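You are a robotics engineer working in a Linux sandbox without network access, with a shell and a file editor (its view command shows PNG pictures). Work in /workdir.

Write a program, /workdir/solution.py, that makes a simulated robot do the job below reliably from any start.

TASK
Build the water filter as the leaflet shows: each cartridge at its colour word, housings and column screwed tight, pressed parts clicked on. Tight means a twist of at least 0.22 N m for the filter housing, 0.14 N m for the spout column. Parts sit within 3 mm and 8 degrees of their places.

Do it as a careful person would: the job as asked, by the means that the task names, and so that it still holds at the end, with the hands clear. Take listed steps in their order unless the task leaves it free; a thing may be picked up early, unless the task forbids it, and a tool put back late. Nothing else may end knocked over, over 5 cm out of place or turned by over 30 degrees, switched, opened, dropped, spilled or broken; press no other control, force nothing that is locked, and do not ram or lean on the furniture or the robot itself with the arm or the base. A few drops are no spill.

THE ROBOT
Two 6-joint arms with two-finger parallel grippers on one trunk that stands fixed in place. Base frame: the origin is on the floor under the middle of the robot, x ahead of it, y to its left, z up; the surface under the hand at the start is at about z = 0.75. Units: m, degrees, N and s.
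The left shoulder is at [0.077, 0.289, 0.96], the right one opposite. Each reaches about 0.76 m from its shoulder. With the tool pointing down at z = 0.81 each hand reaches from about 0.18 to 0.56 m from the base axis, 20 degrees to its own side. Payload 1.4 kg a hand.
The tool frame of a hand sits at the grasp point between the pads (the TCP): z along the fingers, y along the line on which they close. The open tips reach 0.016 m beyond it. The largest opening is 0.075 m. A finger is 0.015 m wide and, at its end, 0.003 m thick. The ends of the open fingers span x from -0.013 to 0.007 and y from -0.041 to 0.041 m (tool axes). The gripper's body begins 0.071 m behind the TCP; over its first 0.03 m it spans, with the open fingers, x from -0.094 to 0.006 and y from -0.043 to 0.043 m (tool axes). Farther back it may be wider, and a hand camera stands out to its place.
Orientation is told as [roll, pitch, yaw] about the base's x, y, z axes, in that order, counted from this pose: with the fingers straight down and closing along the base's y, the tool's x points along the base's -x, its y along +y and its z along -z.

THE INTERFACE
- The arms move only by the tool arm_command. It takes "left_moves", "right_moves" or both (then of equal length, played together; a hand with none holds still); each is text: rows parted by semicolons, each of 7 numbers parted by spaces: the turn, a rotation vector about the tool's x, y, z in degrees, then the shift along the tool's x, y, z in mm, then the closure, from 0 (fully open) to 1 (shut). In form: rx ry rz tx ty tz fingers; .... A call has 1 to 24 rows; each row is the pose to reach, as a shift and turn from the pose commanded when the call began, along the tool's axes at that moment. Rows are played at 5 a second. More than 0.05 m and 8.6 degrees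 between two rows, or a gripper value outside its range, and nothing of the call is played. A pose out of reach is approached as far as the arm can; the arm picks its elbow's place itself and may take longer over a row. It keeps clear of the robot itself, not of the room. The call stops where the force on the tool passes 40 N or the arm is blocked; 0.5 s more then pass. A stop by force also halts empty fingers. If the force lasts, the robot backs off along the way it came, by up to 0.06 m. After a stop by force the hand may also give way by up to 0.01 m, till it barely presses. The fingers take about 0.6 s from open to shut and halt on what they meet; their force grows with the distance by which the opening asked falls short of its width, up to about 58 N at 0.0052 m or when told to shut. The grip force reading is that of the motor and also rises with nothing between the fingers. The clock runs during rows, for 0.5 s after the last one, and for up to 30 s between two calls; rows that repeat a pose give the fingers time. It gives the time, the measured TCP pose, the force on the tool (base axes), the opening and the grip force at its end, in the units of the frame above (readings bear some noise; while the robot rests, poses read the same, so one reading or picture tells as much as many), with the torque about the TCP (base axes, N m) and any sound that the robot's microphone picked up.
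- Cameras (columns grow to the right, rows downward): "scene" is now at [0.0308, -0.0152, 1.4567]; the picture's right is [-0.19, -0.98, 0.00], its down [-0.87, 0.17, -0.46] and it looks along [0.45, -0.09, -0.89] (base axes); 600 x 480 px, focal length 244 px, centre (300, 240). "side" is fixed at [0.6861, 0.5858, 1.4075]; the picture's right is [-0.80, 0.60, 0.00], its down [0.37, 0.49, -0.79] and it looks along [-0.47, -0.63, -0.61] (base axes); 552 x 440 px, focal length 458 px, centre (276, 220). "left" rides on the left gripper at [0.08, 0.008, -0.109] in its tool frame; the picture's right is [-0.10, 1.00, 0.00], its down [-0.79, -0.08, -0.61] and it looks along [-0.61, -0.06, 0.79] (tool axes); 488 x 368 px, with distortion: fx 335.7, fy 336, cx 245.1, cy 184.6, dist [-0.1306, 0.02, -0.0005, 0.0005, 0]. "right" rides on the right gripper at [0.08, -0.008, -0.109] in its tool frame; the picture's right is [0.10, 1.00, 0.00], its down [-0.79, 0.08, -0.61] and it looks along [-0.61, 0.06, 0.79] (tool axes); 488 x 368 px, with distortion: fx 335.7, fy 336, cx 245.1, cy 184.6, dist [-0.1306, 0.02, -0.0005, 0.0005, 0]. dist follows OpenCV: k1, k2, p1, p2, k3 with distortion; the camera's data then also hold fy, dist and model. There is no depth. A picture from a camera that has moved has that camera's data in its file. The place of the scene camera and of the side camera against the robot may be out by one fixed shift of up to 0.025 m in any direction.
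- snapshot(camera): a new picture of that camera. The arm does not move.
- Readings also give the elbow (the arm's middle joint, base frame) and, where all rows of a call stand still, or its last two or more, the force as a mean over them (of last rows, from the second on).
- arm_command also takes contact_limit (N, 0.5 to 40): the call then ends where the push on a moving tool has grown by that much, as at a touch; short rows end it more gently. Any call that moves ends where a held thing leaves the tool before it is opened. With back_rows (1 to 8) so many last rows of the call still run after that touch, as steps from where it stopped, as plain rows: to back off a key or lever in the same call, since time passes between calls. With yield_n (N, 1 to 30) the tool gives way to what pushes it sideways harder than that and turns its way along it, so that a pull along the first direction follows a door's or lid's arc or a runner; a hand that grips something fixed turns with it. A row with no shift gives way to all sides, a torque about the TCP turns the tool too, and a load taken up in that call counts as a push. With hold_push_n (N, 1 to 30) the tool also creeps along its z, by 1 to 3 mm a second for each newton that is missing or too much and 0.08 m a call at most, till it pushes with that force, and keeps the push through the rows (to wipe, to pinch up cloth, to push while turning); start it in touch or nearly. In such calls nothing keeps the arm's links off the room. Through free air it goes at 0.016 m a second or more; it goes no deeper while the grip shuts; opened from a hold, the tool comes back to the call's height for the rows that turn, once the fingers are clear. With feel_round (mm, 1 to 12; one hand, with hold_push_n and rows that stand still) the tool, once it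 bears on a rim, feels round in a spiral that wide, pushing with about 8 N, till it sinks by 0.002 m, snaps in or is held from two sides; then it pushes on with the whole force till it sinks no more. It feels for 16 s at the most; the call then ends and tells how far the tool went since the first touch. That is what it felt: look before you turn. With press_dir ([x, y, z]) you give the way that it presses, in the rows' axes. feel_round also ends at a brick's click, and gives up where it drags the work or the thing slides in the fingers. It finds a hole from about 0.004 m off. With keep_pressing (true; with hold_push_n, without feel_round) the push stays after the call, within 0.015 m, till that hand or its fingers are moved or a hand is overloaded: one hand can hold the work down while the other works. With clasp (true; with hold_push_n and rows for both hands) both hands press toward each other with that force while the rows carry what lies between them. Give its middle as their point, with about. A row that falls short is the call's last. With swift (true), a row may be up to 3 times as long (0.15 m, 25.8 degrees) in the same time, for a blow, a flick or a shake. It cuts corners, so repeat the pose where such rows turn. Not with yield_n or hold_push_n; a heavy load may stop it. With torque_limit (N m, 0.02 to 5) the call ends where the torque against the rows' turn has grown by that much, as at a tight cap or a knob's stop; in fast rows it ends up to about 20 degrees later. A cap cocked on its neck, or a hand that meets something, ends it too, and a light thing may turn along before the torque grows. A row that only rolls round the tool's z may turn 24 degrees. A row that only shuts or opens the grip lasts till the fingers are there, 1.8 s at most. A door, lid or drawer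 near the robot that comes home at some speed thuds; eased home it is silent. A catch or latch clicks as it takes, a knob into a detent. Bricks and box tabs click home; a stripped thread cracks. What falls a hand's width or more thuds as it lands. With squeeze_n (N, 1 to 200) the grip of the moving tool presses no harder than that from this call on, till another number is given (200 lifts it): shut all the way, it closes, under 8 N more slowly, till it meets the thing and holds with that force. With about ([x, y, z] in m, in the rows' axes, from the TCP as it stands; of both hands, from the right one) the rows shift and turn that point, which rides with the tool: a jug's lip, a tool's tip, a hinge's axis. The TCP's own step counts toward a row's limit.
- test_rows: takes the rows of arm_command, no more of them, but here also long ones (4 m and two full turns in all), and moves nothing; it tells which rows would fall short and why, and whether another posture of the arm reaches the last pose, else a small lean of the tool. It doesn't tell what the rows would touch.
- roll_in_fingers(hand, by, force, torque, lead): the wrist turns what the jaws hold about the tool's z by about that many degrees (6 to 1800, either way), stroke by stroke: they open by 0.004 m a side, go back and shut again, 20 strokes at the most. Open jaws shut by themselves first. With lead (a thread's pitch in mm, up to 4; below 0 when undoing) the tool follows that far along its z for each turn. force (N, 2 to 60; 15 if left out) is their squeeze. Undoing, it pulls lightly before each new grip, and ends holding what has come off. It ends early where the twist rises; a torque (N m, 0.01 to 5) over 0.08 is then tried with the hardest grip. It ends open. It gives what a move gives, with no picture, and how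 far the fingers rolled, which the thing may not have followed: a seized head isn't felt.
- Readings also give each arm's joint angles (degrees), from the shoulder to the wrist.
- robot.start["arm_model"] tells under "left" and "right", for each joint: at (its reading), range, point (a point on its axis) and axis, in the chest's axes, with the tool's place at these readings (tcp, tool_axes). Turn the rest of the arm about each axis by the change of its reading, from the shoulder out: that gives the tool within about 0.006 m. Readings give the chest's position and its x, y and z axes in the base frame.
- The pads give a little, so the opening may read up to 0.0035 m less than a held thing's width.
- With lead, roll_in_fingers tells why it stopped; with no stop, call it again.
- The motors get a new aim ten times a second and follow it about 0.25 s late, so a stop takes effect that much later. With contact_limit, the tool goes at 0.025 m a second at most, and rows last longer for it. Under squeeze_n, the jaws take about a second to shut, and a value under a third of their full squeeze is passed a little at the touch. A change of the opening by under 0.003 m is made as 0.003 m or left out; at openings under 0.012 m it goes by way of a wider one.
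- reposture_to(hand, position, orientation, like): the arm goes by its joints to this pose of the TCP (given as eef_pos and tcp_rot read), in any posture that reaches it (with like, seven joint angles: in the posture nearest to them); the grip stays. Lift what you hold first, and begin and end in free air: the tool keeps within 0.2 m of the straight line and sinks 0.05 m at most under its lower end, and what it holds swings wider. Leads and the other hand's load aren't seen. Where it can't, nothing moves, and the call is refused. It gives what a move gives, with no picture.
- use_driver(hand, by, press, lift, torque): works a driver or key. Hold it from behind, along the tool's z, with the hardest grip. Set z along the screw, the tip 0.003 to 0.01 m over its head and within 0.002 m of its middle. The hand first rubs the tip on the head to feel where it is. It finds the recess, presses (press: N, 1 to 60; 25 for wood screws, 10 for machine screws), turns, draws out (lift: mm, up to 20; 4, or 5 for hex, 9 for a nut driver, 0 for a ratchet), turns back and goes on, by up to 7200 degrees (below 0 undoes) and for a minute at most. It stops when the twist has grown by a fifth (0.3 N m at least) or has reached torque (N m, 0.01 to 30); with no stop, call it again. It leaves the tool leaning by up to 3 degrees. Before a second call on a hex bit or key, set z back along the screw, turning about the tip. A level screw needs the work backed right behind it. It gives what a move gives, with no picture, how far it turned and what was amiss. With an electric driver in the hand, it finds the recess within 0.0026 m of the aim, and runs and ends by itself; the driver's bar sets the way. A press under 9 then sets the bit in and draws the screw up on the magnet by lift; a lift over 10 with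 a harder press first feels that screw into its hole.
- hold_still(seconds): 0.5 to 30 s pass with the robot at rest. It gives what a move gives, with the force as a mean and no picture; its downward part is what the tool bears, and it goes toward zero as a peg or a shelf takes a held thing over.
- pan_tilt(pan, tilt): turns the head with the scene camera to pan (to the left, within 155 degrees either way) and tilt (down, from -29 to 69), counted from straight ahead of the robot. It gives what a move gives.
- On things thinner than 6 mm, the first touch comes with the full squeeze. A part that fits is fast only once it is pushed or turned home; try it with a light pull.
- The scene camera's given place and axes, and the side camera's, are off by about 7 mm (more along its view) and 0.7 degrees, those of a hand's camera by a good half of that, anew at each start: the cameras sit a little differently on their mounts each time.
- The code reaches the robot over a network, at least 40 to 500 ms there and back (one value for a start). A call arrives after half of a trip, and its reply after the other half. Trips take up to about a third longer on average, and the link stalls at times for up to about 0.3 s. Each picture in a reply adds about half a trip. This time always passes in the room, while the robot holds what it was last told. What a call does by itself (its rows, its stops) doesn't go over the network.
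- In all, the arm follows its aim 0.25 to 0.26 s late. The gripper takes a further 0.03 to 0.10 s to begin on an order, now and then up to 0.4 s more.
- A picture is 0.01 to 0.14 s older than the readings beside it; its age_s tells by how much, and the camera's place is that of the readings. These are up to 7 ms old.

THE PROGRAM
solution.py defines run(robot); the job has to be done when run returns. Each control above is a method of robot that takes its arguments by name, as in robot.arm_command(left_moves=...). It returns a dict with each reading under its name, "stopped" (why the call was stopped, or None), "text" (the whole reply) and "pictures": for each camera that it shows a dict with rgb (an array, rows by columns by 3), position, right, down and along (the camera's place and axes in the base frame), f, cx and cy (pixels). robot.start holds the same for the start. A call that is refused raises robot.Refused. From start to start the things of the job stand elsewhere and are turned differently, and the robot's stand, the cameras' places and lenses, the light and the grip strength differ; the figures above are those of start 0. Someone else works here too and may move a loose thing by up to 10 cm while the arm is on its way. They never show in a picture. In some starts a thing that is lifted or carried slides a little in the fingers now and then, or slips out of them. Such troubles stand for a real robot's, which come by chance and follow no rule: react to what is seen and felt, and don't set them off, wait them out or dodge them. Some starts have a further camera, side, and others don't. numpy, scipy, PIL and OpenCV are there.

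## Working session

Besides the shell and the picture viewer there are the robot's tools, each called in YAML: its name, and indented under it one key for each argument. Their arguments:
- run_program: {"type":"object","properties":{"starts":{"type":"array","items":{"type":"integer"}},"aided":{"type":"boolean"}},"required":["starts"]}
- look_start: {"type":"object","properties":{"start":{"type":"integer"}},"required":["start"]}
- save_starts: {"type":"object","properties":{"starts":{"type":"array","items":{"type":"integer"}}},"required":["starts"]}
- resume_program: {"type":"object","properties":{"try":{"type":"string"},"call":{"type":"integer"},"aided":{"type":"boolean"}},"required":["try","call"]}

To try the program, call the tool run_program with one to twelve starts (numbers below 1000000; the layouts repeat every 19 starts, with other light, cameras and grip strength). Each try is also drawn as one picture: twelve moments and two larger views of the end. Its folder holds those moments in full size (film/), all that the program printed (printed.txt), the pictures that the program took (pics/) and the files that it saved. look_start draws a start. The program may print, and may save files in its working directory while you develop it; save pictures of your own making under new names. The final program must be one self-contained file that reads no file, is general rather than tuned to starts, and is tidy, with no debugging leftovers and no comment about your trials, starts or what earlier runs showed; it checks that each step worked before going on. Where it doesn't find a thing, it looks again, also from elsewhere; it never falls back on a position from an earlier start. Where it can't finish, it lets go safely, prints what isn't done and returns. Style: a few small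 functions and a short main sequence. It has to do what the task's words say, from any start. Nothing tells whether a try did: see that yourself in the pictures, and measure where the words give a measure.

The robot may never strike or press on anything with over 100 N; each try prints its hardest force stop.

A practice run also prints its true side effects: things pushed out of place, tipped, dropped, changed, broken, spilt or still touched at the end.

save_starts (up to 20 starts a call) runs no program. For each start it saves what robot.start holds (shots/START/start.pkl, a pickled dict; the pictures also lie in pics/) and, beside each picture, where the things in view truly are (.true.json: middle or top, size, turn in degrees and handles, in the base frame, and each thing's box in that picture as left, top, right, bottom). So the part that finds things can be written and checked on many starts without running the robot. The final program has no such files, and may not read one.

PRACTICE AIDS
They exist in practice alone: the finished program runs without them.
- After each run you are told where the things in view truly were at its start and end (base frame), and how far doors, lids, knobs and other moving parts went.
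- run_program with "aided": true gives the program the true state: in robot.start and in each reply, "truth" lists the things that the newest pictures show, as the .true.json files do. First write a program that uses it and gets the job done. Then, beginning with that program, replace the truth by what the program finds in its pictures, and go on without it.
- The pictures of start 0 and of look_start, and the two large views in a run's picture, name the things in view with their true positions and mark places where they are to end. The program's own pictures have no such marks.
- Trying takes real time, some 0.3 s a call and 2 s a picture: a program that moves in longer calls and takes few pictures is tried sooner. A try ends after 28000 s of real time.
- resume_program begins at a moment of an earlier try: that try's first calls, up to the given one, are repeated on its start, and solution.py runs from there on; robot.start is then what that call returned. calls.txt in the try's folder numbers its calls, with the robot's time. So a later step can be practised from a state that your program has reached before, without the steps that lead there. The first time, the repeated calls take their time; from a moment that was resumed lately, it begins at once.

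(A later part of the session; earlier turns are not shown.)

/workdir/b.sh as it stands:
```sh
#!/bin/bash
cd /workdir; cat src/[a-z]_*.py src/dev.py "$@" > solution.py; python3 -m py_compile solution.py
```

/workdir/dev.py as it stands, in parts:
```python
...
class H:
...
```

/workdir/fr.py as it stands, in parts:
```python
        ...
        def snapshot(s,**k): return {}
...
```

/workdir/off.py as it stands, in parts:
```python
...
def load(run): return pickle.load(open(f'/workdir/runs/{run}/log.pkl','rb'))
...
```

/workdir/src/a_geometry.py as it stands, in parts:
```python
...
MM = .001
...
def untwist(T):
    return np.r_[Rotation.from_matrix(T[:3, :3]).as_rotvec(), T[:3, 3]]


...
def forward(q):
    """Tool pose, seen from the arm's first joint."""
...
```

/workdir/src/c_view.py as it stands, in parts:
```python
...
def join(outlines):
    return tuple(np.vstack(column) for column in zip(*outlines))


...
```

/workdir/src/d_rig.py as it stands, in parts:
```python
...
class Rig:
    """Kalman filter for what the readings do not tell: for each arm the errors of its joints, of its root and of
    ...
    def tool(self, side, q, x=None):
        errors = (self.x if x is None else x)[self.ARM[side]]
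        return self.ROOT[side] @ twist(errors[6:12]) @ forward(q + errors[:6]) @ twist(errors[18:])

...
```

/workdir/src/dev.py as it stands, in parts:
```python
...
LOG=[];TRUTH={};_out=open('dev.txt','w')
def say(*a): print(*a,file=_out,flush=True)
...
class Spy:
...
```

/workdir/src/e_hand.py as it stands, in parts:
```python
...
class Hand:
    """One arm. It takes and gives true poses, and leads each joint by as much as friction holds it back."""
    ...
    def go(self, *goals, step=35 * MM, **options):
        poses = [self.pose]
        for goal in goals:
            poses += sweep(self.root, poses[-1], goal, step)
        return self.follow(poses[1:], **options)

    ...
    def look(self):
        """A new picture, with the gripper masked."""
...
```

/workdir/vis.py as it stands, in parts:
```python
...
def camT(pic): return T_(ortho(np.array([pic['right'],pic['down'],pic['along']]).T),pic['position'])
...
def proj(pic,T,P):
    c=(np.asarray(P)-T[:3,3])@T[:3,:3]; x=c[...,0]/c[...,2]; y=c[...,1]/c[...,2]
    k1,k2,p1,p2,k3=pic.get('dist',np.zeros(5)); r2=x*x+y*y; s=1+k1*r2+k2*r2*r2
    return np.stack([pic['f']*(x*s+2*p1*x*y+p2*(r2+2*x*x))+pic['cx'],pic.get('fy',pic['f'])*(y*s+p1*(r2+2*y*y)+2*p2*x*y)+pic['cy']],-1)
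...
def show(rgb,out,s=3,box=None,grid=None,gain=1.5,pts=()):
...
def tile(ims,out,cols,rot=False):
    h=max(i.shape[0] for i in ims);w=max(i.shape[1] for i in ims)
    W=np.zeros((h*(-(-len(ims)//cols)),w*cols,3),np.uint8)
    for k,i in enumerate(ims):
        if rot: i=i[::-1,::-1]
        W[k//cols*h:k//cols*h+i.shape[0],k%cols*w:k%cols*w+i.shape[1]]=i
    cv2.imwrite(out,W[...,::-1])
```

```bash
cd /workdir && python3 - <<'EOF'
from vis import *
import glob
fs=sorted(glob.glob('runs/003_start0/pics/0[0-9][1-9]_*.png')+glob.glob('runs/003_start0/pics/0[1-9]0_*.png'))
print(len(fs))
tile([cv2.putText(np.ascontiguousarray(cv2.resize(cv2.imread(f)[::-1,::-1,::-1],None,fx=.4,fy=.4)),f[-13:-4],(2,12),0,.45,(255,255,0)) for f in fs],'v/a.png',6)
EOF
```

```text
0Traceback (most recent call last):
  File "<stdin>", line 5, in <module>
  File "/workdir/vis.py", line 38, in tile
    h=max(i.shape[0] for i in ims);w=max(i.shape[1] for i in ims)
ValueError: max() iterable argument is empty
```

View /workdir/v/a.png

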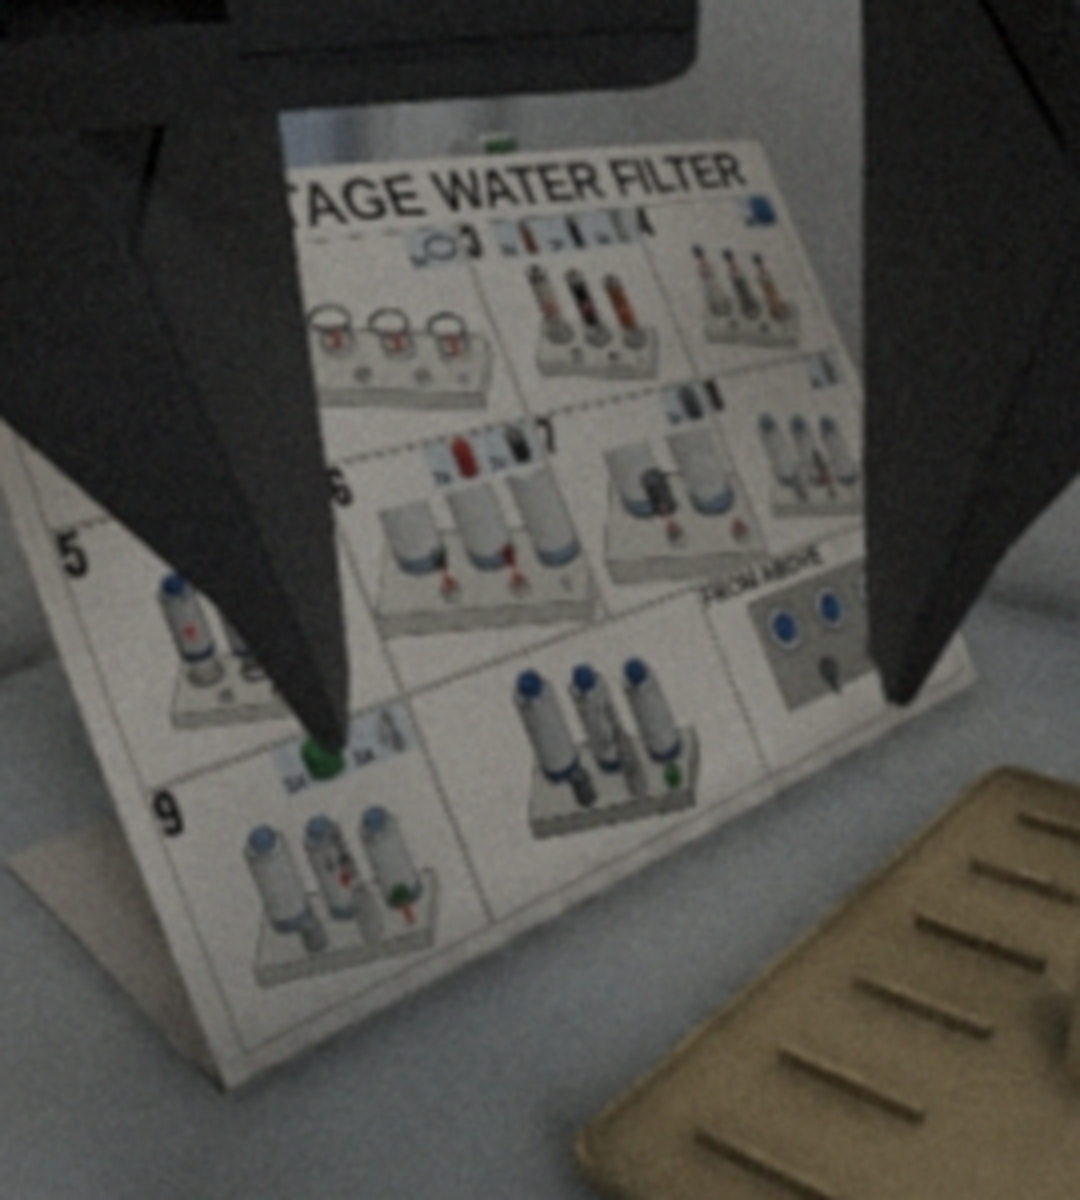

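```bash
cd /workdir && python3 - <<'EOF'
from vis import *
st=pickle.load(open('shots/11/start.pkl','rb'));P=st['pictures'];ims=[]
for c in('scene','side'):
    p=P[c];T=camT(p);pts=[]
    for z,col in((.87,(255,0,0)),(.83,(0,255,0))):
        pts.append((proj(p,T,np.array([(.16,y,z) for y in np.arange(-.4,.41,.05)])),col))
    ims.append(show(p['rgb'],None,1.7,grid=50,gain=1.8,pts=pts))
tile(ims,'v/a.png',2)
EOF
```

```text
(no output)
```

View /workdir/v/a.png

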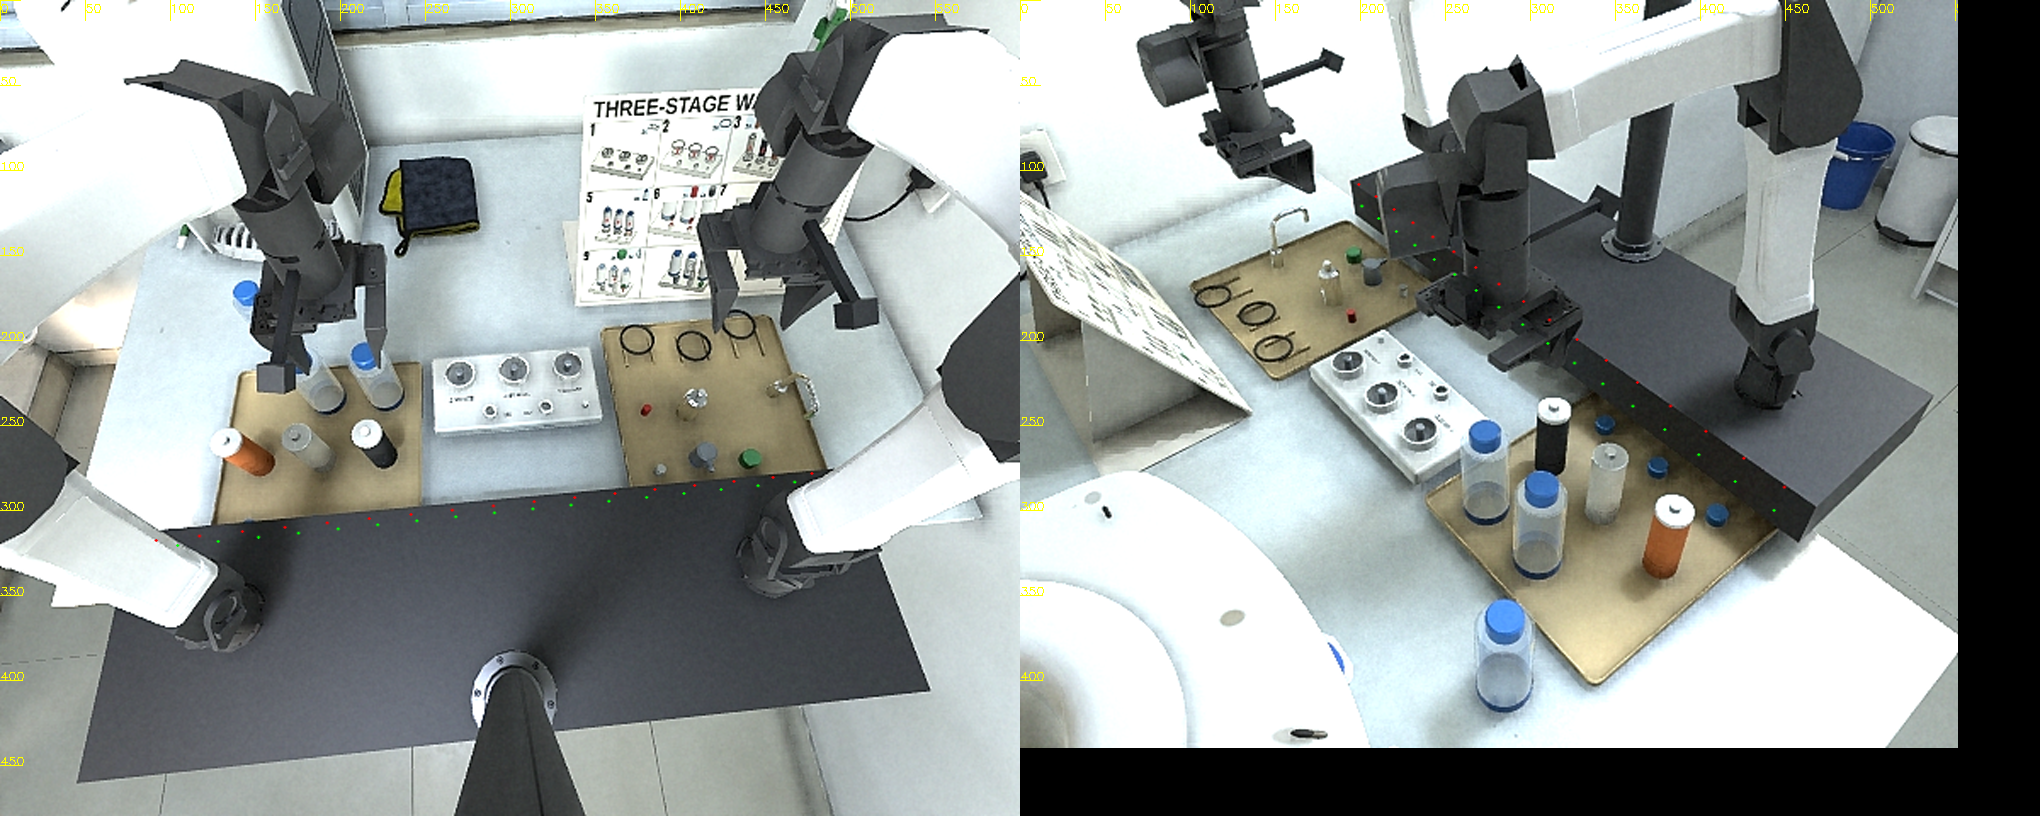

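```bash
cd /workdir && cat > src/exp10.py <<'EOF'
def rowsto(H,Ts):
    back=inv(forward(H.aim));rows=[]
    for T in Ts:
        x=untwist(back@inv(H.root)@T);rows.append(' '.join(f'{v:.3f}' for v in (*np.degrees(x[:3]), *x[3:] / MM, H.closure)))
    return '; '.join(rows)
def main(robot):
    robot=Spy(robot);rig=Rig();L=Hand(robot,rig,'left');R=Hand(robot,rig,'right')
    L.go(tool([.33,.25,.97],0,0));L.closure=.4
    for pit,yaw in((0,0),(-15,0),(-25,0),(-30,0),(0,-90),(25,-90),(25,-110),(45,-110),(-15,-45),(15,0)):
        xs=np.arange(.34,.135,-.01);r=robot.r.test_rows(left_moves=rowsto(L,[tool([.34,.2,.85],pit,yaw)]+[tool([x,.2,.77],pit,yaw) for x in xs]));say(pit,yaw,[x for x in r['text'].split('\n') if not x.startswith(('left_','right_','chest','time_s','head'))])
    R.go(tool([.3,-.1,.93],40,60))
    for k,(pit,yaw,c) in enumerate(((0,0,0),(0,-90,.5),(0,-45,1),(0,60,.5))):
        L.closure=c;L.go(tool([.38,.13,.86],pit,yaw)) if k else L.go(tool([.38,.13,.95],0,0),tool([.38,.13,.92],0,0)) ;R.look();LOG.append(('other',L.pose,L.width))
        for cam in('side','scene'): LOG.append(('cam',cam,robot.r.snapshot(camera=cam)['pictures'][cam],L.pose,L.width))
EOF
sed -i 's/tool(\[.38,.13,.86\],pit,yaw)/tool([.38,.13,.92],pit,yaw)/' src/exp10.py; ./b.sh src/explib.py src/exp10.py
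```

```text
(no output)
```

run_program:
  starts: [11]
  aided: true

```text
start 11: the program ran to its end; ended at 25 s after 28 calls; force stops 0; side effects: none; picture: runs/015_start11/film.png
truly, at the start (base frame, m): filter base middle [0.35, -0.04, 0.776], turned -90.0 degrees; housing seal middle [0.425, -0.246, 0.764], turned -168.0 degrees; sediment cartridge middle [0.268, 0.252, 0.808], turned -91.0 degrees; cartridge cap middle [0.175, 0.344, 0.761], turned -91.0 degrees; housing seal middle [0.405, -0.335, 0.763], turned -90.0 degrees; carbon cartridge middle [0.266, 0.162, 0.808], turned -91.0 degrees; cartridge cap middle [0.173, 0.255, 0.761], turned -91.0 degrees; housing seal middle [0.438, -0.418, 0.764], turned 46.0 degrees; mineral cartridge middle [0.27, 0.342, 0.808], turned -91.0 degrees; cartridge cap middle [0.171, 0.165, 0.761], turned -91.0 degrees; inlet strainer middle [0.205, -0.235, 0.764], turned -90.0 degrees; flow limiter middle [0.3, -0.235, 0.764], turned -90.0 degrees; filter housing middle [0.487, 0.331, 0.816], turned -117.0 degrees; filter housing middle [0.368, 0.25, 0.82], turned -91.0 degrees; filter housing middle [0.366, 0.16, 0.82], turned -91.0 degrees; inlet elbow middle [0.213, -0.3, 0.772], turned -90.0 degrees
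truly, at the end (base frame, m): filter base middle [0.35, -0.04, 0.776], turned -90.0 degrees; housing seal middle [0.425, -0.246, 0.764], turned -168.0 degrees; sediment cartridge middle [0.268, 0.252, 0.808], turned -91.0 degrees; cartridge cap middle [0.175, 0.344, 0.761], turned -91.0 degrees; housing seal middle [0.405, -0.335, 0.763], turned -90.0 degrees; carbon cartridge middle [0.266, 0.162, 0.808], turned -91.0 degrees; cartridge cap middle [0.173, 0.255, 0.761], turned -91.0 degrees; housing seal middle [0.438, -0.418, 0.764], turned 46.0 degrees; mineral cartridge middle [0.27, 0.342, 0.808], turned -91.0 degrees; cartridge cap middle [0.171, 0.165, 0.761], turned -91.0 degrees; inlet strainer middle [0.205, -0.235, 0.764], turned -90.0 degrees; flow limiter middle [0.3, -0.235, 0.764], turned -90.0 degrees; filter housing middle [0.487, 0.331, 0.816], turned -117.0 degrees; filter housing middle [0.368, 0.25, 0.82], turned -91.0 degrees; filter housing middle [0.366, 0.16, 0.82], turned -91.0 degrees; inlet elbow middle [0.213, -0.3, 0.772], turned -90.0 degrees
```

```bash
cd /workdir && cut -c1-700 runs/015_start11/dev.txt
```

```text
0 0 ["left hand would fall short: row 19, 20, 21, 22 (row 19: the arm would meet the robot's body; short by 0.012 m and 0.0 degrees; no clear posture reaches the last pose from here)"]
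-15 0 ["left hand would fall short: row 21, 22 (row 21: the arm would meet the robot's body; short by 0.012 m and 0.0 degrees; no clear posture reaches the last pose from here)"]
-25 0 ["left hand would fall short: row 21, 22 (row 21: the arm would meet the robot's body; short by 0.009 m and 0.0 degrees; no clear posture reaches the last pose from here)"]
-30 0 ["left hand would fall short: row 21, 22 (row 21: the arm would meet the robot's body; short by 0.006 m and 0.0 degrees; no clear posture reaches the last pose from here; it does with the tool turned by [0.0, 30.0, 0.0] degrees about the base axes)"]
0 -90 ["left hand would fall short: row 14, 15, 16, 17, 18, 19, 20, 21, 22 (row 14: the arm would meet the robot's body; short by 0.006 m and 0.0 degrees; no clear posture reaches the last pose from here)"]
25 -90 ["left hand would fall short: row 14, 15, 16, 17, 18, 19, 20, 21, 22 (row 14: the arm would meet the robot's body; short by 0.006 m and 0.0 degrees; no clear posture reaches the last pose from here)"]
25 -110 ["left hand would fall short: row 13, 14, 15, 16, 17, 18, 19, 20, 21, 22 (row 13: the arm would meet the robot's body; short by 0.012 m and 0.0 degrees; no clear posture reaches the last pose from here)"]
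45 -110 ["left hand would fall short: row 14, 15, 16, 17, 18, 19, 20, 21, 22 (row 14: the arm would meet the robot's body; short by 0.005 m and 0.0 degrees; no clear posture reaches the last pose from here)"]
-15 -45 ["left hand would fall short: row 17, 18, 19, 20, 21, 22 (row 17: the arm would meet the robot's body; short by 0.011 m and 0.0 degrees; no clear posture reaches the last pose from here)"]
15 0 ["left hand would fall short: row 8, 9, 10, 11, 12, 13, 14, 15, 16, 17, 18, 19, 20, 21, 22 (row 8: the arm would meet the robot's body; short by 0.008 m and 0.0 degrees; no clear posture reaches the last pose from here)"]
```

```bash
cd /workdir; ls; cat b.sh; wc -l src/*.py
```

```text
__pycache__
b.sh
ba.pkl
ba.py
ba2.pkl
ba2.py
blob.py
calls.py
cm.pkl
core0.py
dev.py
em.py
em2.py
em3.py
exp.py
fi.py
fr.py
fs.py
k2.py
kfit.py
kin.py
lay.py
mkwords.py
mos.py
off.py
p2.py
pics
prof.py
reach.py
runs
shots
solution.py
src
st.py
start0
t1.py
t2.py
t3.py
t4.py
tri.py
v
vis.py
#!/bin/bash
cd /workdir; cat src/[a-z]_*.py src/dev.py "$@" > solution.py; python3 -m py_compile solution.py
   89 src/a_geometry.py
   25 src/b_words.py
    1 src/blob.py
  154 src/c_view.py
  119 src/d_rig.py
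   28 src/dev.py
  138 src/e_hand.py
   37 src/exp1.py
   14 src/exp10.py
   13 src/exp2.py
   30 src/exp3.py
   28 src/exp4.py
   14 src/exp5.py
   16 src/exp6.py
   19 src/exp7.py
   16 src/exp8.py
    7 src/exp9.py
   96 src/explib.py
  132 src/f_shapes.py
    7 src/hang.py
  983 total
```

```bash
cd /workdir; cat src/a_geometry.py; sed -n 1,60p src/b_words.py | cut -c1-200; cat src/c_view.py
```

```text
"""Builds the three-stage water filter with both arms, guided by the hand cameras."""
import base64
import zlib

import cv2
import numpy as np
from numpy import radians as rad
from numpy.linalg import inv, norm
from scipy.spatial.transform import Rotation

MM = .001
UP = np.array([0., 0, 1])
TABLE = .75


# ---------------------------------------------------------------- frames and kinematics

def turn(axis, angle):
    """Rotation matrix about a coordinate axis."""
    i, j = (axis + 1) % 3, (axis + 2) % 3
    R = np.eye(3)
    R[i, i] = R[j, j] = np.cos(angle)
    R[j, i], R[i, j] = np.sin(angle), -np.sin(angle)
    return R


def frame(R=np.eye(3), p=(0, 0, 0)):
    T = np.eye(4)
    T[:3, :3], T[:3, 3] = R, p
    return T


def flat(x, y, z, yaw=0):
    """An upright frame."""
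    return frame(turn(2, yaw), (x, y, z))


def twist(x):
    return frame(cv2.Rodrigues(np.array(x[:3], float))[0], x[3:6])


def untwist(T):
    return np.r_[Rotation.from_matrix(T[:3, :3]).as_rotvec(), T[:3, 3]]


def carry(T, points):
    return np.asarray(points) @ T[:3, :3].T + T[:3, 3]


def unit(v):
    return v / (norm(v, axis=-1, keepdims=True) + 1e-12)


def spread(degrees, millimetres):
    """Covariance of a twist from the scatter of its turn and of its shift."""
    return np.diag(np.r_[rad(degrees) * np.ones(3), np.multiply(millimetres, MM) * np.ones(3)] ** 2)


DOWN = np.diag([-1., 1, -1])
UPPER_ARM, FOREARM, WRIST, PALM = .264, np.array([.245, 0, .06]), .074, np.array([.044, 0, .1663])
LOW, HIGH = rad([-140, -85, -62, -85, -84, -114]), rad([140, 115, 82, 85, 84, 114])


def tool(point, pitch=0, yaw=0):
    """Tool pose with the fingers leaning forward from straight down by pitch, toward the heading yaw (degrees)."""
    return frame(turn(2, rad(yaw)) @ turn(1, -rad(pitch)) @ DOWN, point)


def forward(q):
    """Tool pose, seen from the arm's first joint."""
    swing = turn(2, q[0])
    wrist = swing @ turn(1, q[1] + q[2] + q[3])
    R = wrist @ turn(2, q[4]) @ turn(0, q[5]) @ turn(1, np.pi / 2)
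    arm = [.02, 0, 0] + turn(1, q[1])[:, 2] * UPPER_ARM + turn(1, q[1] + q[2]) @ FOREARM
    return frame(R, swing @ arm + wrist[:, 0] * WRIST + R @ PALM)


def inverse(T):
    w = T[:3, 3] - T[:3, :3] @ PALM
    swing = np.arctan2(w[1], w[0])
    z = turn(2, -swing) @ T[:3, 2]
    pitch, yaw = np.arctan2(-z[2], z[0]), np.arcsin(z[1])
    out, up, fore = norm(w[:2]) - .02 - WRIST * np.cos(pitch), w[2] + WRIST * np.sin(pitch), norm(FOREARM)
    bend = np.arccos(np.clip((out ** 2 + up ** 2 - UPPER_ARM ** 2 - fore ** 2) / (2 * UPPER_ARM * fore), -1, 1))
    shoulder = np.arctan2(out, up) - np.arctan2(fore * np.sin(bend), UPPER_ARM + fore * np.cos(bend))
    elbow = bend - np.arctan2(FOREARM[0], FOREARM[2])
    roll = (turn(2, swing) @ turn(1, pitch) @ turn(2, yaw)).T @ T[:3, :3] @ turn(1, -np.pi / 2)
    return np.array([swing, shoulder, elbow, pitch - shoulder - elbow, yaw, np.arctan2(roll[2, 1], roll[1, 1])])


# ---------------------------------------------------------------- the base and its print

DECK = 30 * MM
SOCKETS = [np.array([x, 26, 30]) * MM for x in (-82, 0, 82)]
INLET, OUTLET, PIN = (np.array([x, -38, 30]) * MM for x in (-41, 41, 100))
LABELS = np.array([(-82, -11, 30), (0, -11, 30), (82, -11, 30), (-16, -42, 30), (16, -42, 30)]) * MM
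# "1 WHITE", "2 BLACK", "3 ORANGE", "IN" and "OUT" as one strip of bits, four to the millimetre.
PRINT = (
    'c-pO2JC5T<5UoZ7+YXHF)WJaQBTP7f!1ht*2oow0L<$oq^aTv~DCS@ShdzRPuz^z=8<++Nw%@DfN2Ar+UXL3>0csXs{a#g3<X@b7ik*0oy|_jyaY'
    ';gBd-1Iu#Px0zn{#dqg+R1Y=bR)`gpUwD0l`sN3eyo$#jX73v!yr?4pzlc)G%#n-%<FSc@H}lJ`^D;>K-CMh0pbt7jb~_BSlsL#0X)D<B8+>id)Q'
    'CMbLL^!gyLOn&s9JQHY4F;k>7CP?6ZeJ{0jvPchKSh)^=MV?+Na9EGJBla{3Imhcr-6+@CsM7JXD<>q=4QHp*so#m{ATD^CZSv}t@A$X0WeN|7xf'
    'DPj~7CwAJ3PtqEY7G5cJ&B6gEQo8c_lxOUdNzFGW6gjg0}hYfApY1L0MZAzwfBwbDj@a&KJM{ID)$6Mn^wgLQtkp2w;qaL!Sqf{TLOLC*_H4%tR?'
    'Cb5?a9b2;GgEqvn7(QY23h`hJ9?+jvS+kv+k(ghvS1*3eEKJnGPE$iug9^{gX@loU)RQ#e(ou;=-ASbggDsKY~rI@|@kaswZC@9Cp^OtP`hP<;G|'
    'U_NAJ&p@z&V1NyHSzPzJfagaQub8I5kVxl4LTR#JslM>tuk5>Mj5C@lsrbZZofF#orNI;b^HzH{MrZ}LtG9UWj+x+~nfa3<7eSnUnI;Vprg%i|u0'
    '`s`dCo+>7@4C;oRDe^fR?0aEz1lLgnke(B(Rm>`oQah4qILq#SYI*4+>$b5R5J4Nwd$N&(s<*xPI>25<{(miLG^njrul2hofeMeKQ(NiV>O+sKZ!'
    '%L<u&m_Pe(?j%)5X2sYdoFkm~xZ`nAA8lDcfAj4r>v1C~%UQ>p>j(yRv;xC-VP5Z^RYx0HD+c0#kdO^&;;_^WI6%!uF!@wH(2Jzb#JTx5%t3Do>&'
    'G1Ar5yzH1Diwx>*vs)Rq#hqn`wDTGQl1ZVC9ytiDcP~iTh88!%#J4p{9BrRq~nK3A3em^rLN1IZx_qT**eYcObc+(B?j0Kxx+kE-HBxXV_*ow!u@'
    'vYCiclho`=_IEZcz*xv6p5X+aiVvDYvqrlnQdIWC^%X4%q=NPFfikJmcPFKgFR+jV(nPjXXbbkE_p=QII(HY}n4!IM3n>^U)o&k*$sH)(f2&#;U0'
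    'oy;>s6JD2=9+iqf{QgHEo=_S41Td3cX!?PscQjp*xPhimG<|#|djw!f{=cKk-?QT>8pl=1U7SS4-ybtCZPo5MGX})=(=aEyjM8ytfPUhTaN?J;#x'
    '&27QcM+PtUyT-Bd3!3=+>`<FX&WRI(2w8$TKN*u-d5uMK!gnZ<z2F?P@x%je(**Y44HiB)7>6J@sQ%n)T~a$<<E`Q$D(`nl{kozFJq6?|SWmd7AJ'
    '86$YvQ^SZHau6$V0fx0kk-W=<YFhji9fvfSmf6Coo#i1vo')
WORDS = np.unpackbits(np.frombuffer(zlib.decompress(base64.b85decode(PRINT)), np.uint8))[:597 * 41].reshape(-1, 41).T
WORDS = np.split(cv2.GaussianBlur(-WORDS.astype(np.float32), (0, 0), 2), [161, 322, 483, 532], axis=1)


# ---------------------------------------------------------------- pictures

class View:
    """A hand camera's picture, the pose it was taken from and a mask of what is not hidden in it."""

    def __init__(self, picture, pose):
        self.rgb = cv2.GaussianBlur(picture['rgb'].astype(np.float32), (0, 0), .6)
        self.grey = np.log(self.rgb.mean(2) + 15)
        self.focal = np.array([picture['f'], picture['fy']])
        self.centre = np.array([picture['cx'], picture['cy']])
        self.lens = picture['dist'][:2]
        self.pose = pose
        self.clear, self.maps = np.ones(self.grey.shape, np.uint8), {}

    def project(self, points, T=np.eye(4)):
        """Pixels of points that are given in the frame T."""
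        seen = carry(inv(self.pose) @ T, points)
        xy = np.clip(seen[..., :2] / np.maximum(seen[..., 2:], MM), -3, 3)
        r2 = (xy ** 2).sum(-1, keepdims=True)
        return xy * (1 + self.lens[0] * r2 + self.lens[1] * r2 ** 2) * self.focal + self.centre

    def hide(self, points, T=np.eye(4), margin=3):
        """Masks the convex body with these corners."""
        hull = cv2.convexHull(self.project(points, T).round().astype(np.int32))
        cv2.fillConvexPoly(self.clear, hull, 0)
        cv2.polylines(self.clear, [hull], True, 0, 2 * margin)

    def shows(self, pixels):
        return sample(self.clear, pixels, cv2.INTER_NEAREST, cv2.BORDER_CONSTANT) > 0

    def lettering(self, T, half, step):
        """The fine detail round the origin of T's plane, seen square on, and where that is in sight."""
        u, v = np.meshgrid(*(np.arange(-round(h / step), round(h / step) + 1) * step for h in half))
        pixels = self.project(np.dstack([u, v, 0 * u]), T)
        patch = sample(self.grey, pixels)
        return patch - cv2.GaussianBlur(patch, (0, 0), 3 * MM / step), self.shows(pixels)

    def edges(self, outline, T, reach):
        """Seeks each point of an outline across its edge. Gives the pixel, the normal there and the contrast."""
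        points, along, outward, cue = outline
        pixels = self.project(points, T)
        normal = unit(self.project(points + along * 1e-4, T) - pixels)[:, ::-1] * [1, -1]
        normal *= np.sign(((self.project(points + outward * 1e-4, T) - pixels) * normal).sum(1, keepdims=True))
        steps = np.arange(-reach - 1, reach + 1.1, .25)
        profile = sample(self.rgb, pixels[:, None] + steps[:, None] * normal[:, None], cv2.INTER_CUBIC)
        change = (profile[:, 6:] - profile[:, :-6]) / (profile.mean((1, 2), keepdims=True) + 15)
        rise = np.where(cue.any(1)[:, None], (change * cue[:, None]).sum(2), norm(change, axis=2))
        best = (rise * (1 - .3 * (steps[3:-3] / reach) ** 2)).argmax(1)
        rows = np.arange(len(best))
        for _ in range(3):
            best = np.clip(best, 1, rise.shape[1] - 2)
            best += np.stack([rise[rows, best + k] for k in (-1, 0, 1)]).argmax(0) - 1
        found = pixels + steps[best + 3, None] * normal
        inside = (best > 0) & (best < rise.shape[1] - 1)
        return found, normal, np.where(self.shows(pixels), np.maximum(rise[rows, best], 0) * inside, np.nan)


def sample(image, pixels, mode=cv2.INTER_LINEAR, border=cv2.BORDER_REPLICATE):
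    grid = pixels.astype(np.float32).reshape(-1, pixels.shape[-2], 2)
    return cv2.remap(image, grid, None, mode, borderMode=border).reshape(pixels.shape[:-1] + image.shape[2:])


def circle(centre, radius, cue, count=36):
    """Outline of a level circle: points, tangents, outward directions and the change of colour going outward."""
    angle = np.arange(count) * 2 * np.pi / count
    out = np.c_[np.cos(angle), np.sin(angle), 0 * angle]
    return centre + radius * out, out[:, [1, 0, 2]] * [-1, 1, 0], out, np.ones((count, 3)) * cue


def join(outlines):
    return tuple(np.vstack(column) for column in zip(*outlines))


def adjust(view, T, doubt, match, reaches, guess=None):
    """Fits the pose T of a thing to what match() finds of it in the picture, within the covariance doubt.
    Gives the twist that corrects T, its covariance and the last misses in pixels."""
    x, prior = untwist(inv(T) @ (T if guess is None else guess)), inv(doubt)
    for reach in reaches:
        points, pixels, normals, weights = match(T @ twist(x), reach)

        def miss(x):
            return ((view.project(points, T @ twist(x)) - pixels) * normals).sum(1)

        for scale in np.linspace(max(reach / 2, .5), max(reach / 6, .5), 4):
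            misses = miss(x)
            J = np.array([(miss(x + d * 1e-6) - misses) / 1e-6 for d in np.eye(6)])
            weighted = J * weights / (scale ** 2 + misses ** 2)
            left = inv(prior + weighted @ J.T)
            x = x - left @ (prior @ x + weighted @ misses)
    return x, left, miss(x)


def edge_matches(view, outline, T, reach):
    pixels, normals, contrast = view.edges(outline, T, reach)
    good = contrast > .05
    return outline[0][good], pixels[good], normals[good], np.minimum(contrast[good] / .3, 1) * .5


def peak(scores):
    """Height and place, finer than a cell, of the highest score."""
    y, x = np.unravel_index(scores[1:-1, 1:-1].argmax(), np.subtract(scores.shape, 2))
    near = scores[y:y + 3, x:x + 3]
    shift = [(a - c) / min(2 * (a + c - 2 * b), -1e-6) for a, b, c in (near[1], near[:, 1])]
    return near[1, 1], np.array([x + 1, y + 1]) + np.clip(shift, -1, 1)


def read_labels(view, base, reach):
    """The labels that are seen within reach of their places: (label, word, pixel)."""
    found = []
    for label, place in enumerate(LABELS):
        words = (0, 1, 2) if label < 3 else (label,)
        rows, columns = WORDS[label].shape
        patch, seen = view.lettering(base @ frame(p=place), np.array([columns - 1, rows - 1]) * MM / 8 + reach, MM / 4)
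        fits = [(*peak(cv2.matchTemplate(patch, WORDS[word], cv2.TM_CCOEFF_NORMED)), word) for word in words]
        score, at, word = max(fits, key=lambda fit: fit[0])
        x, y = at.round().astype(int)
        if score > (.65 if reach > 6 * MM else .72) and seen[y:y + rows, x:x + columns][6:-6, 6:-6].mean() > .9:
            shift = (at - np.subtract(patch.shape, (rows, columns))[::-1] / 2) * MM / 4
            found.append((label, word, view.project(place + [*shift, 0], base)))
    return found


def seek_base(view):
    """Searches a whole picture for the collars and the print of the base, in every heading. Gives the best pose."""
    ray = view.pose[:3, :3] @ unit(np.array([0, -.15, 1]))
    middle = view.pose[:3, 3] + ray * (TABLE + DECK - view.pose[2, 3]) / min(ray[2], -.4)
    grain = np.random.default_rng(0).normal(0, .012, (501, 501)).astype(np.float32)

    def spun(image, degrees):
        return cv2.warpAffine(image, cv2.getRotationMatrix2D((250, 250), degrees, 1), image.shape)

    def likeness(patch, template):
        template = cv2.GaussianBlur(template.astype(np.float32), (0, 0), .8)
        scores = cv2.matchTemplate(patch + grain, template - cv2.GaussianBlur(template, (0, 0), 3), cv2.TM_CCOEFF_NORMED)
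        scores = np.pad(np.maximum(scores - .25, 0), [(n // 2, (n - 1) // 2) for n in template.shape])
        return cv2.GaussianBlur(cv2.dilate(scores, np.ones((9, 9))), (0, 0), 3)

    deck, rims = (np.multiply(*view.lettering(flat(*middle[:2], TABLE + z), (.25, .25), MM)) for z in (DECK, .043))
    radius = norm(np.mgrid[-27:28, -27:28], axis=0)
    socket = likeness(rims, np.interp(radius, (19.5, 20.5, 22.5, 23.5), (0, 1, 1, .5)))
    port = likeness(rims, np.interp(radius[14:-14, 14:-14], (6.5, 7.5, 10, 11), (0, 1, 1, .6)))
    words = [np.pad(cv2.resize(word, None, fx=.25, fy=.25, interpolation=cv2.INTER_AREA), 3) for word in WORDS]
    best = (-1, None)
    for degrees in range(0, 360, 5):
        maps = [likeness(spun(deck, degrees), word) for word in words]
        maps = [np.max(maps[:3], 0)] * 3 + [m / 2 for m in maps[3:]] + [spun(socket, degrees)] * 3 + [spun(port, degrees)] * 2
        total = sum(cv2.warpAffine(m, np.c_[np.eye(2), -place[:2] / MM], m.shape)
                    for m, place in zip(maps, [*LABELS, *SOCKETS, INLET, OUTLET]))
        score, at = peak(total)
        if score > best[0]:
            best = score, flat(*middle[:2], TABLE, rad(degrees)) @ flat(*(at - 250) * MM, 0)
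    return best
```

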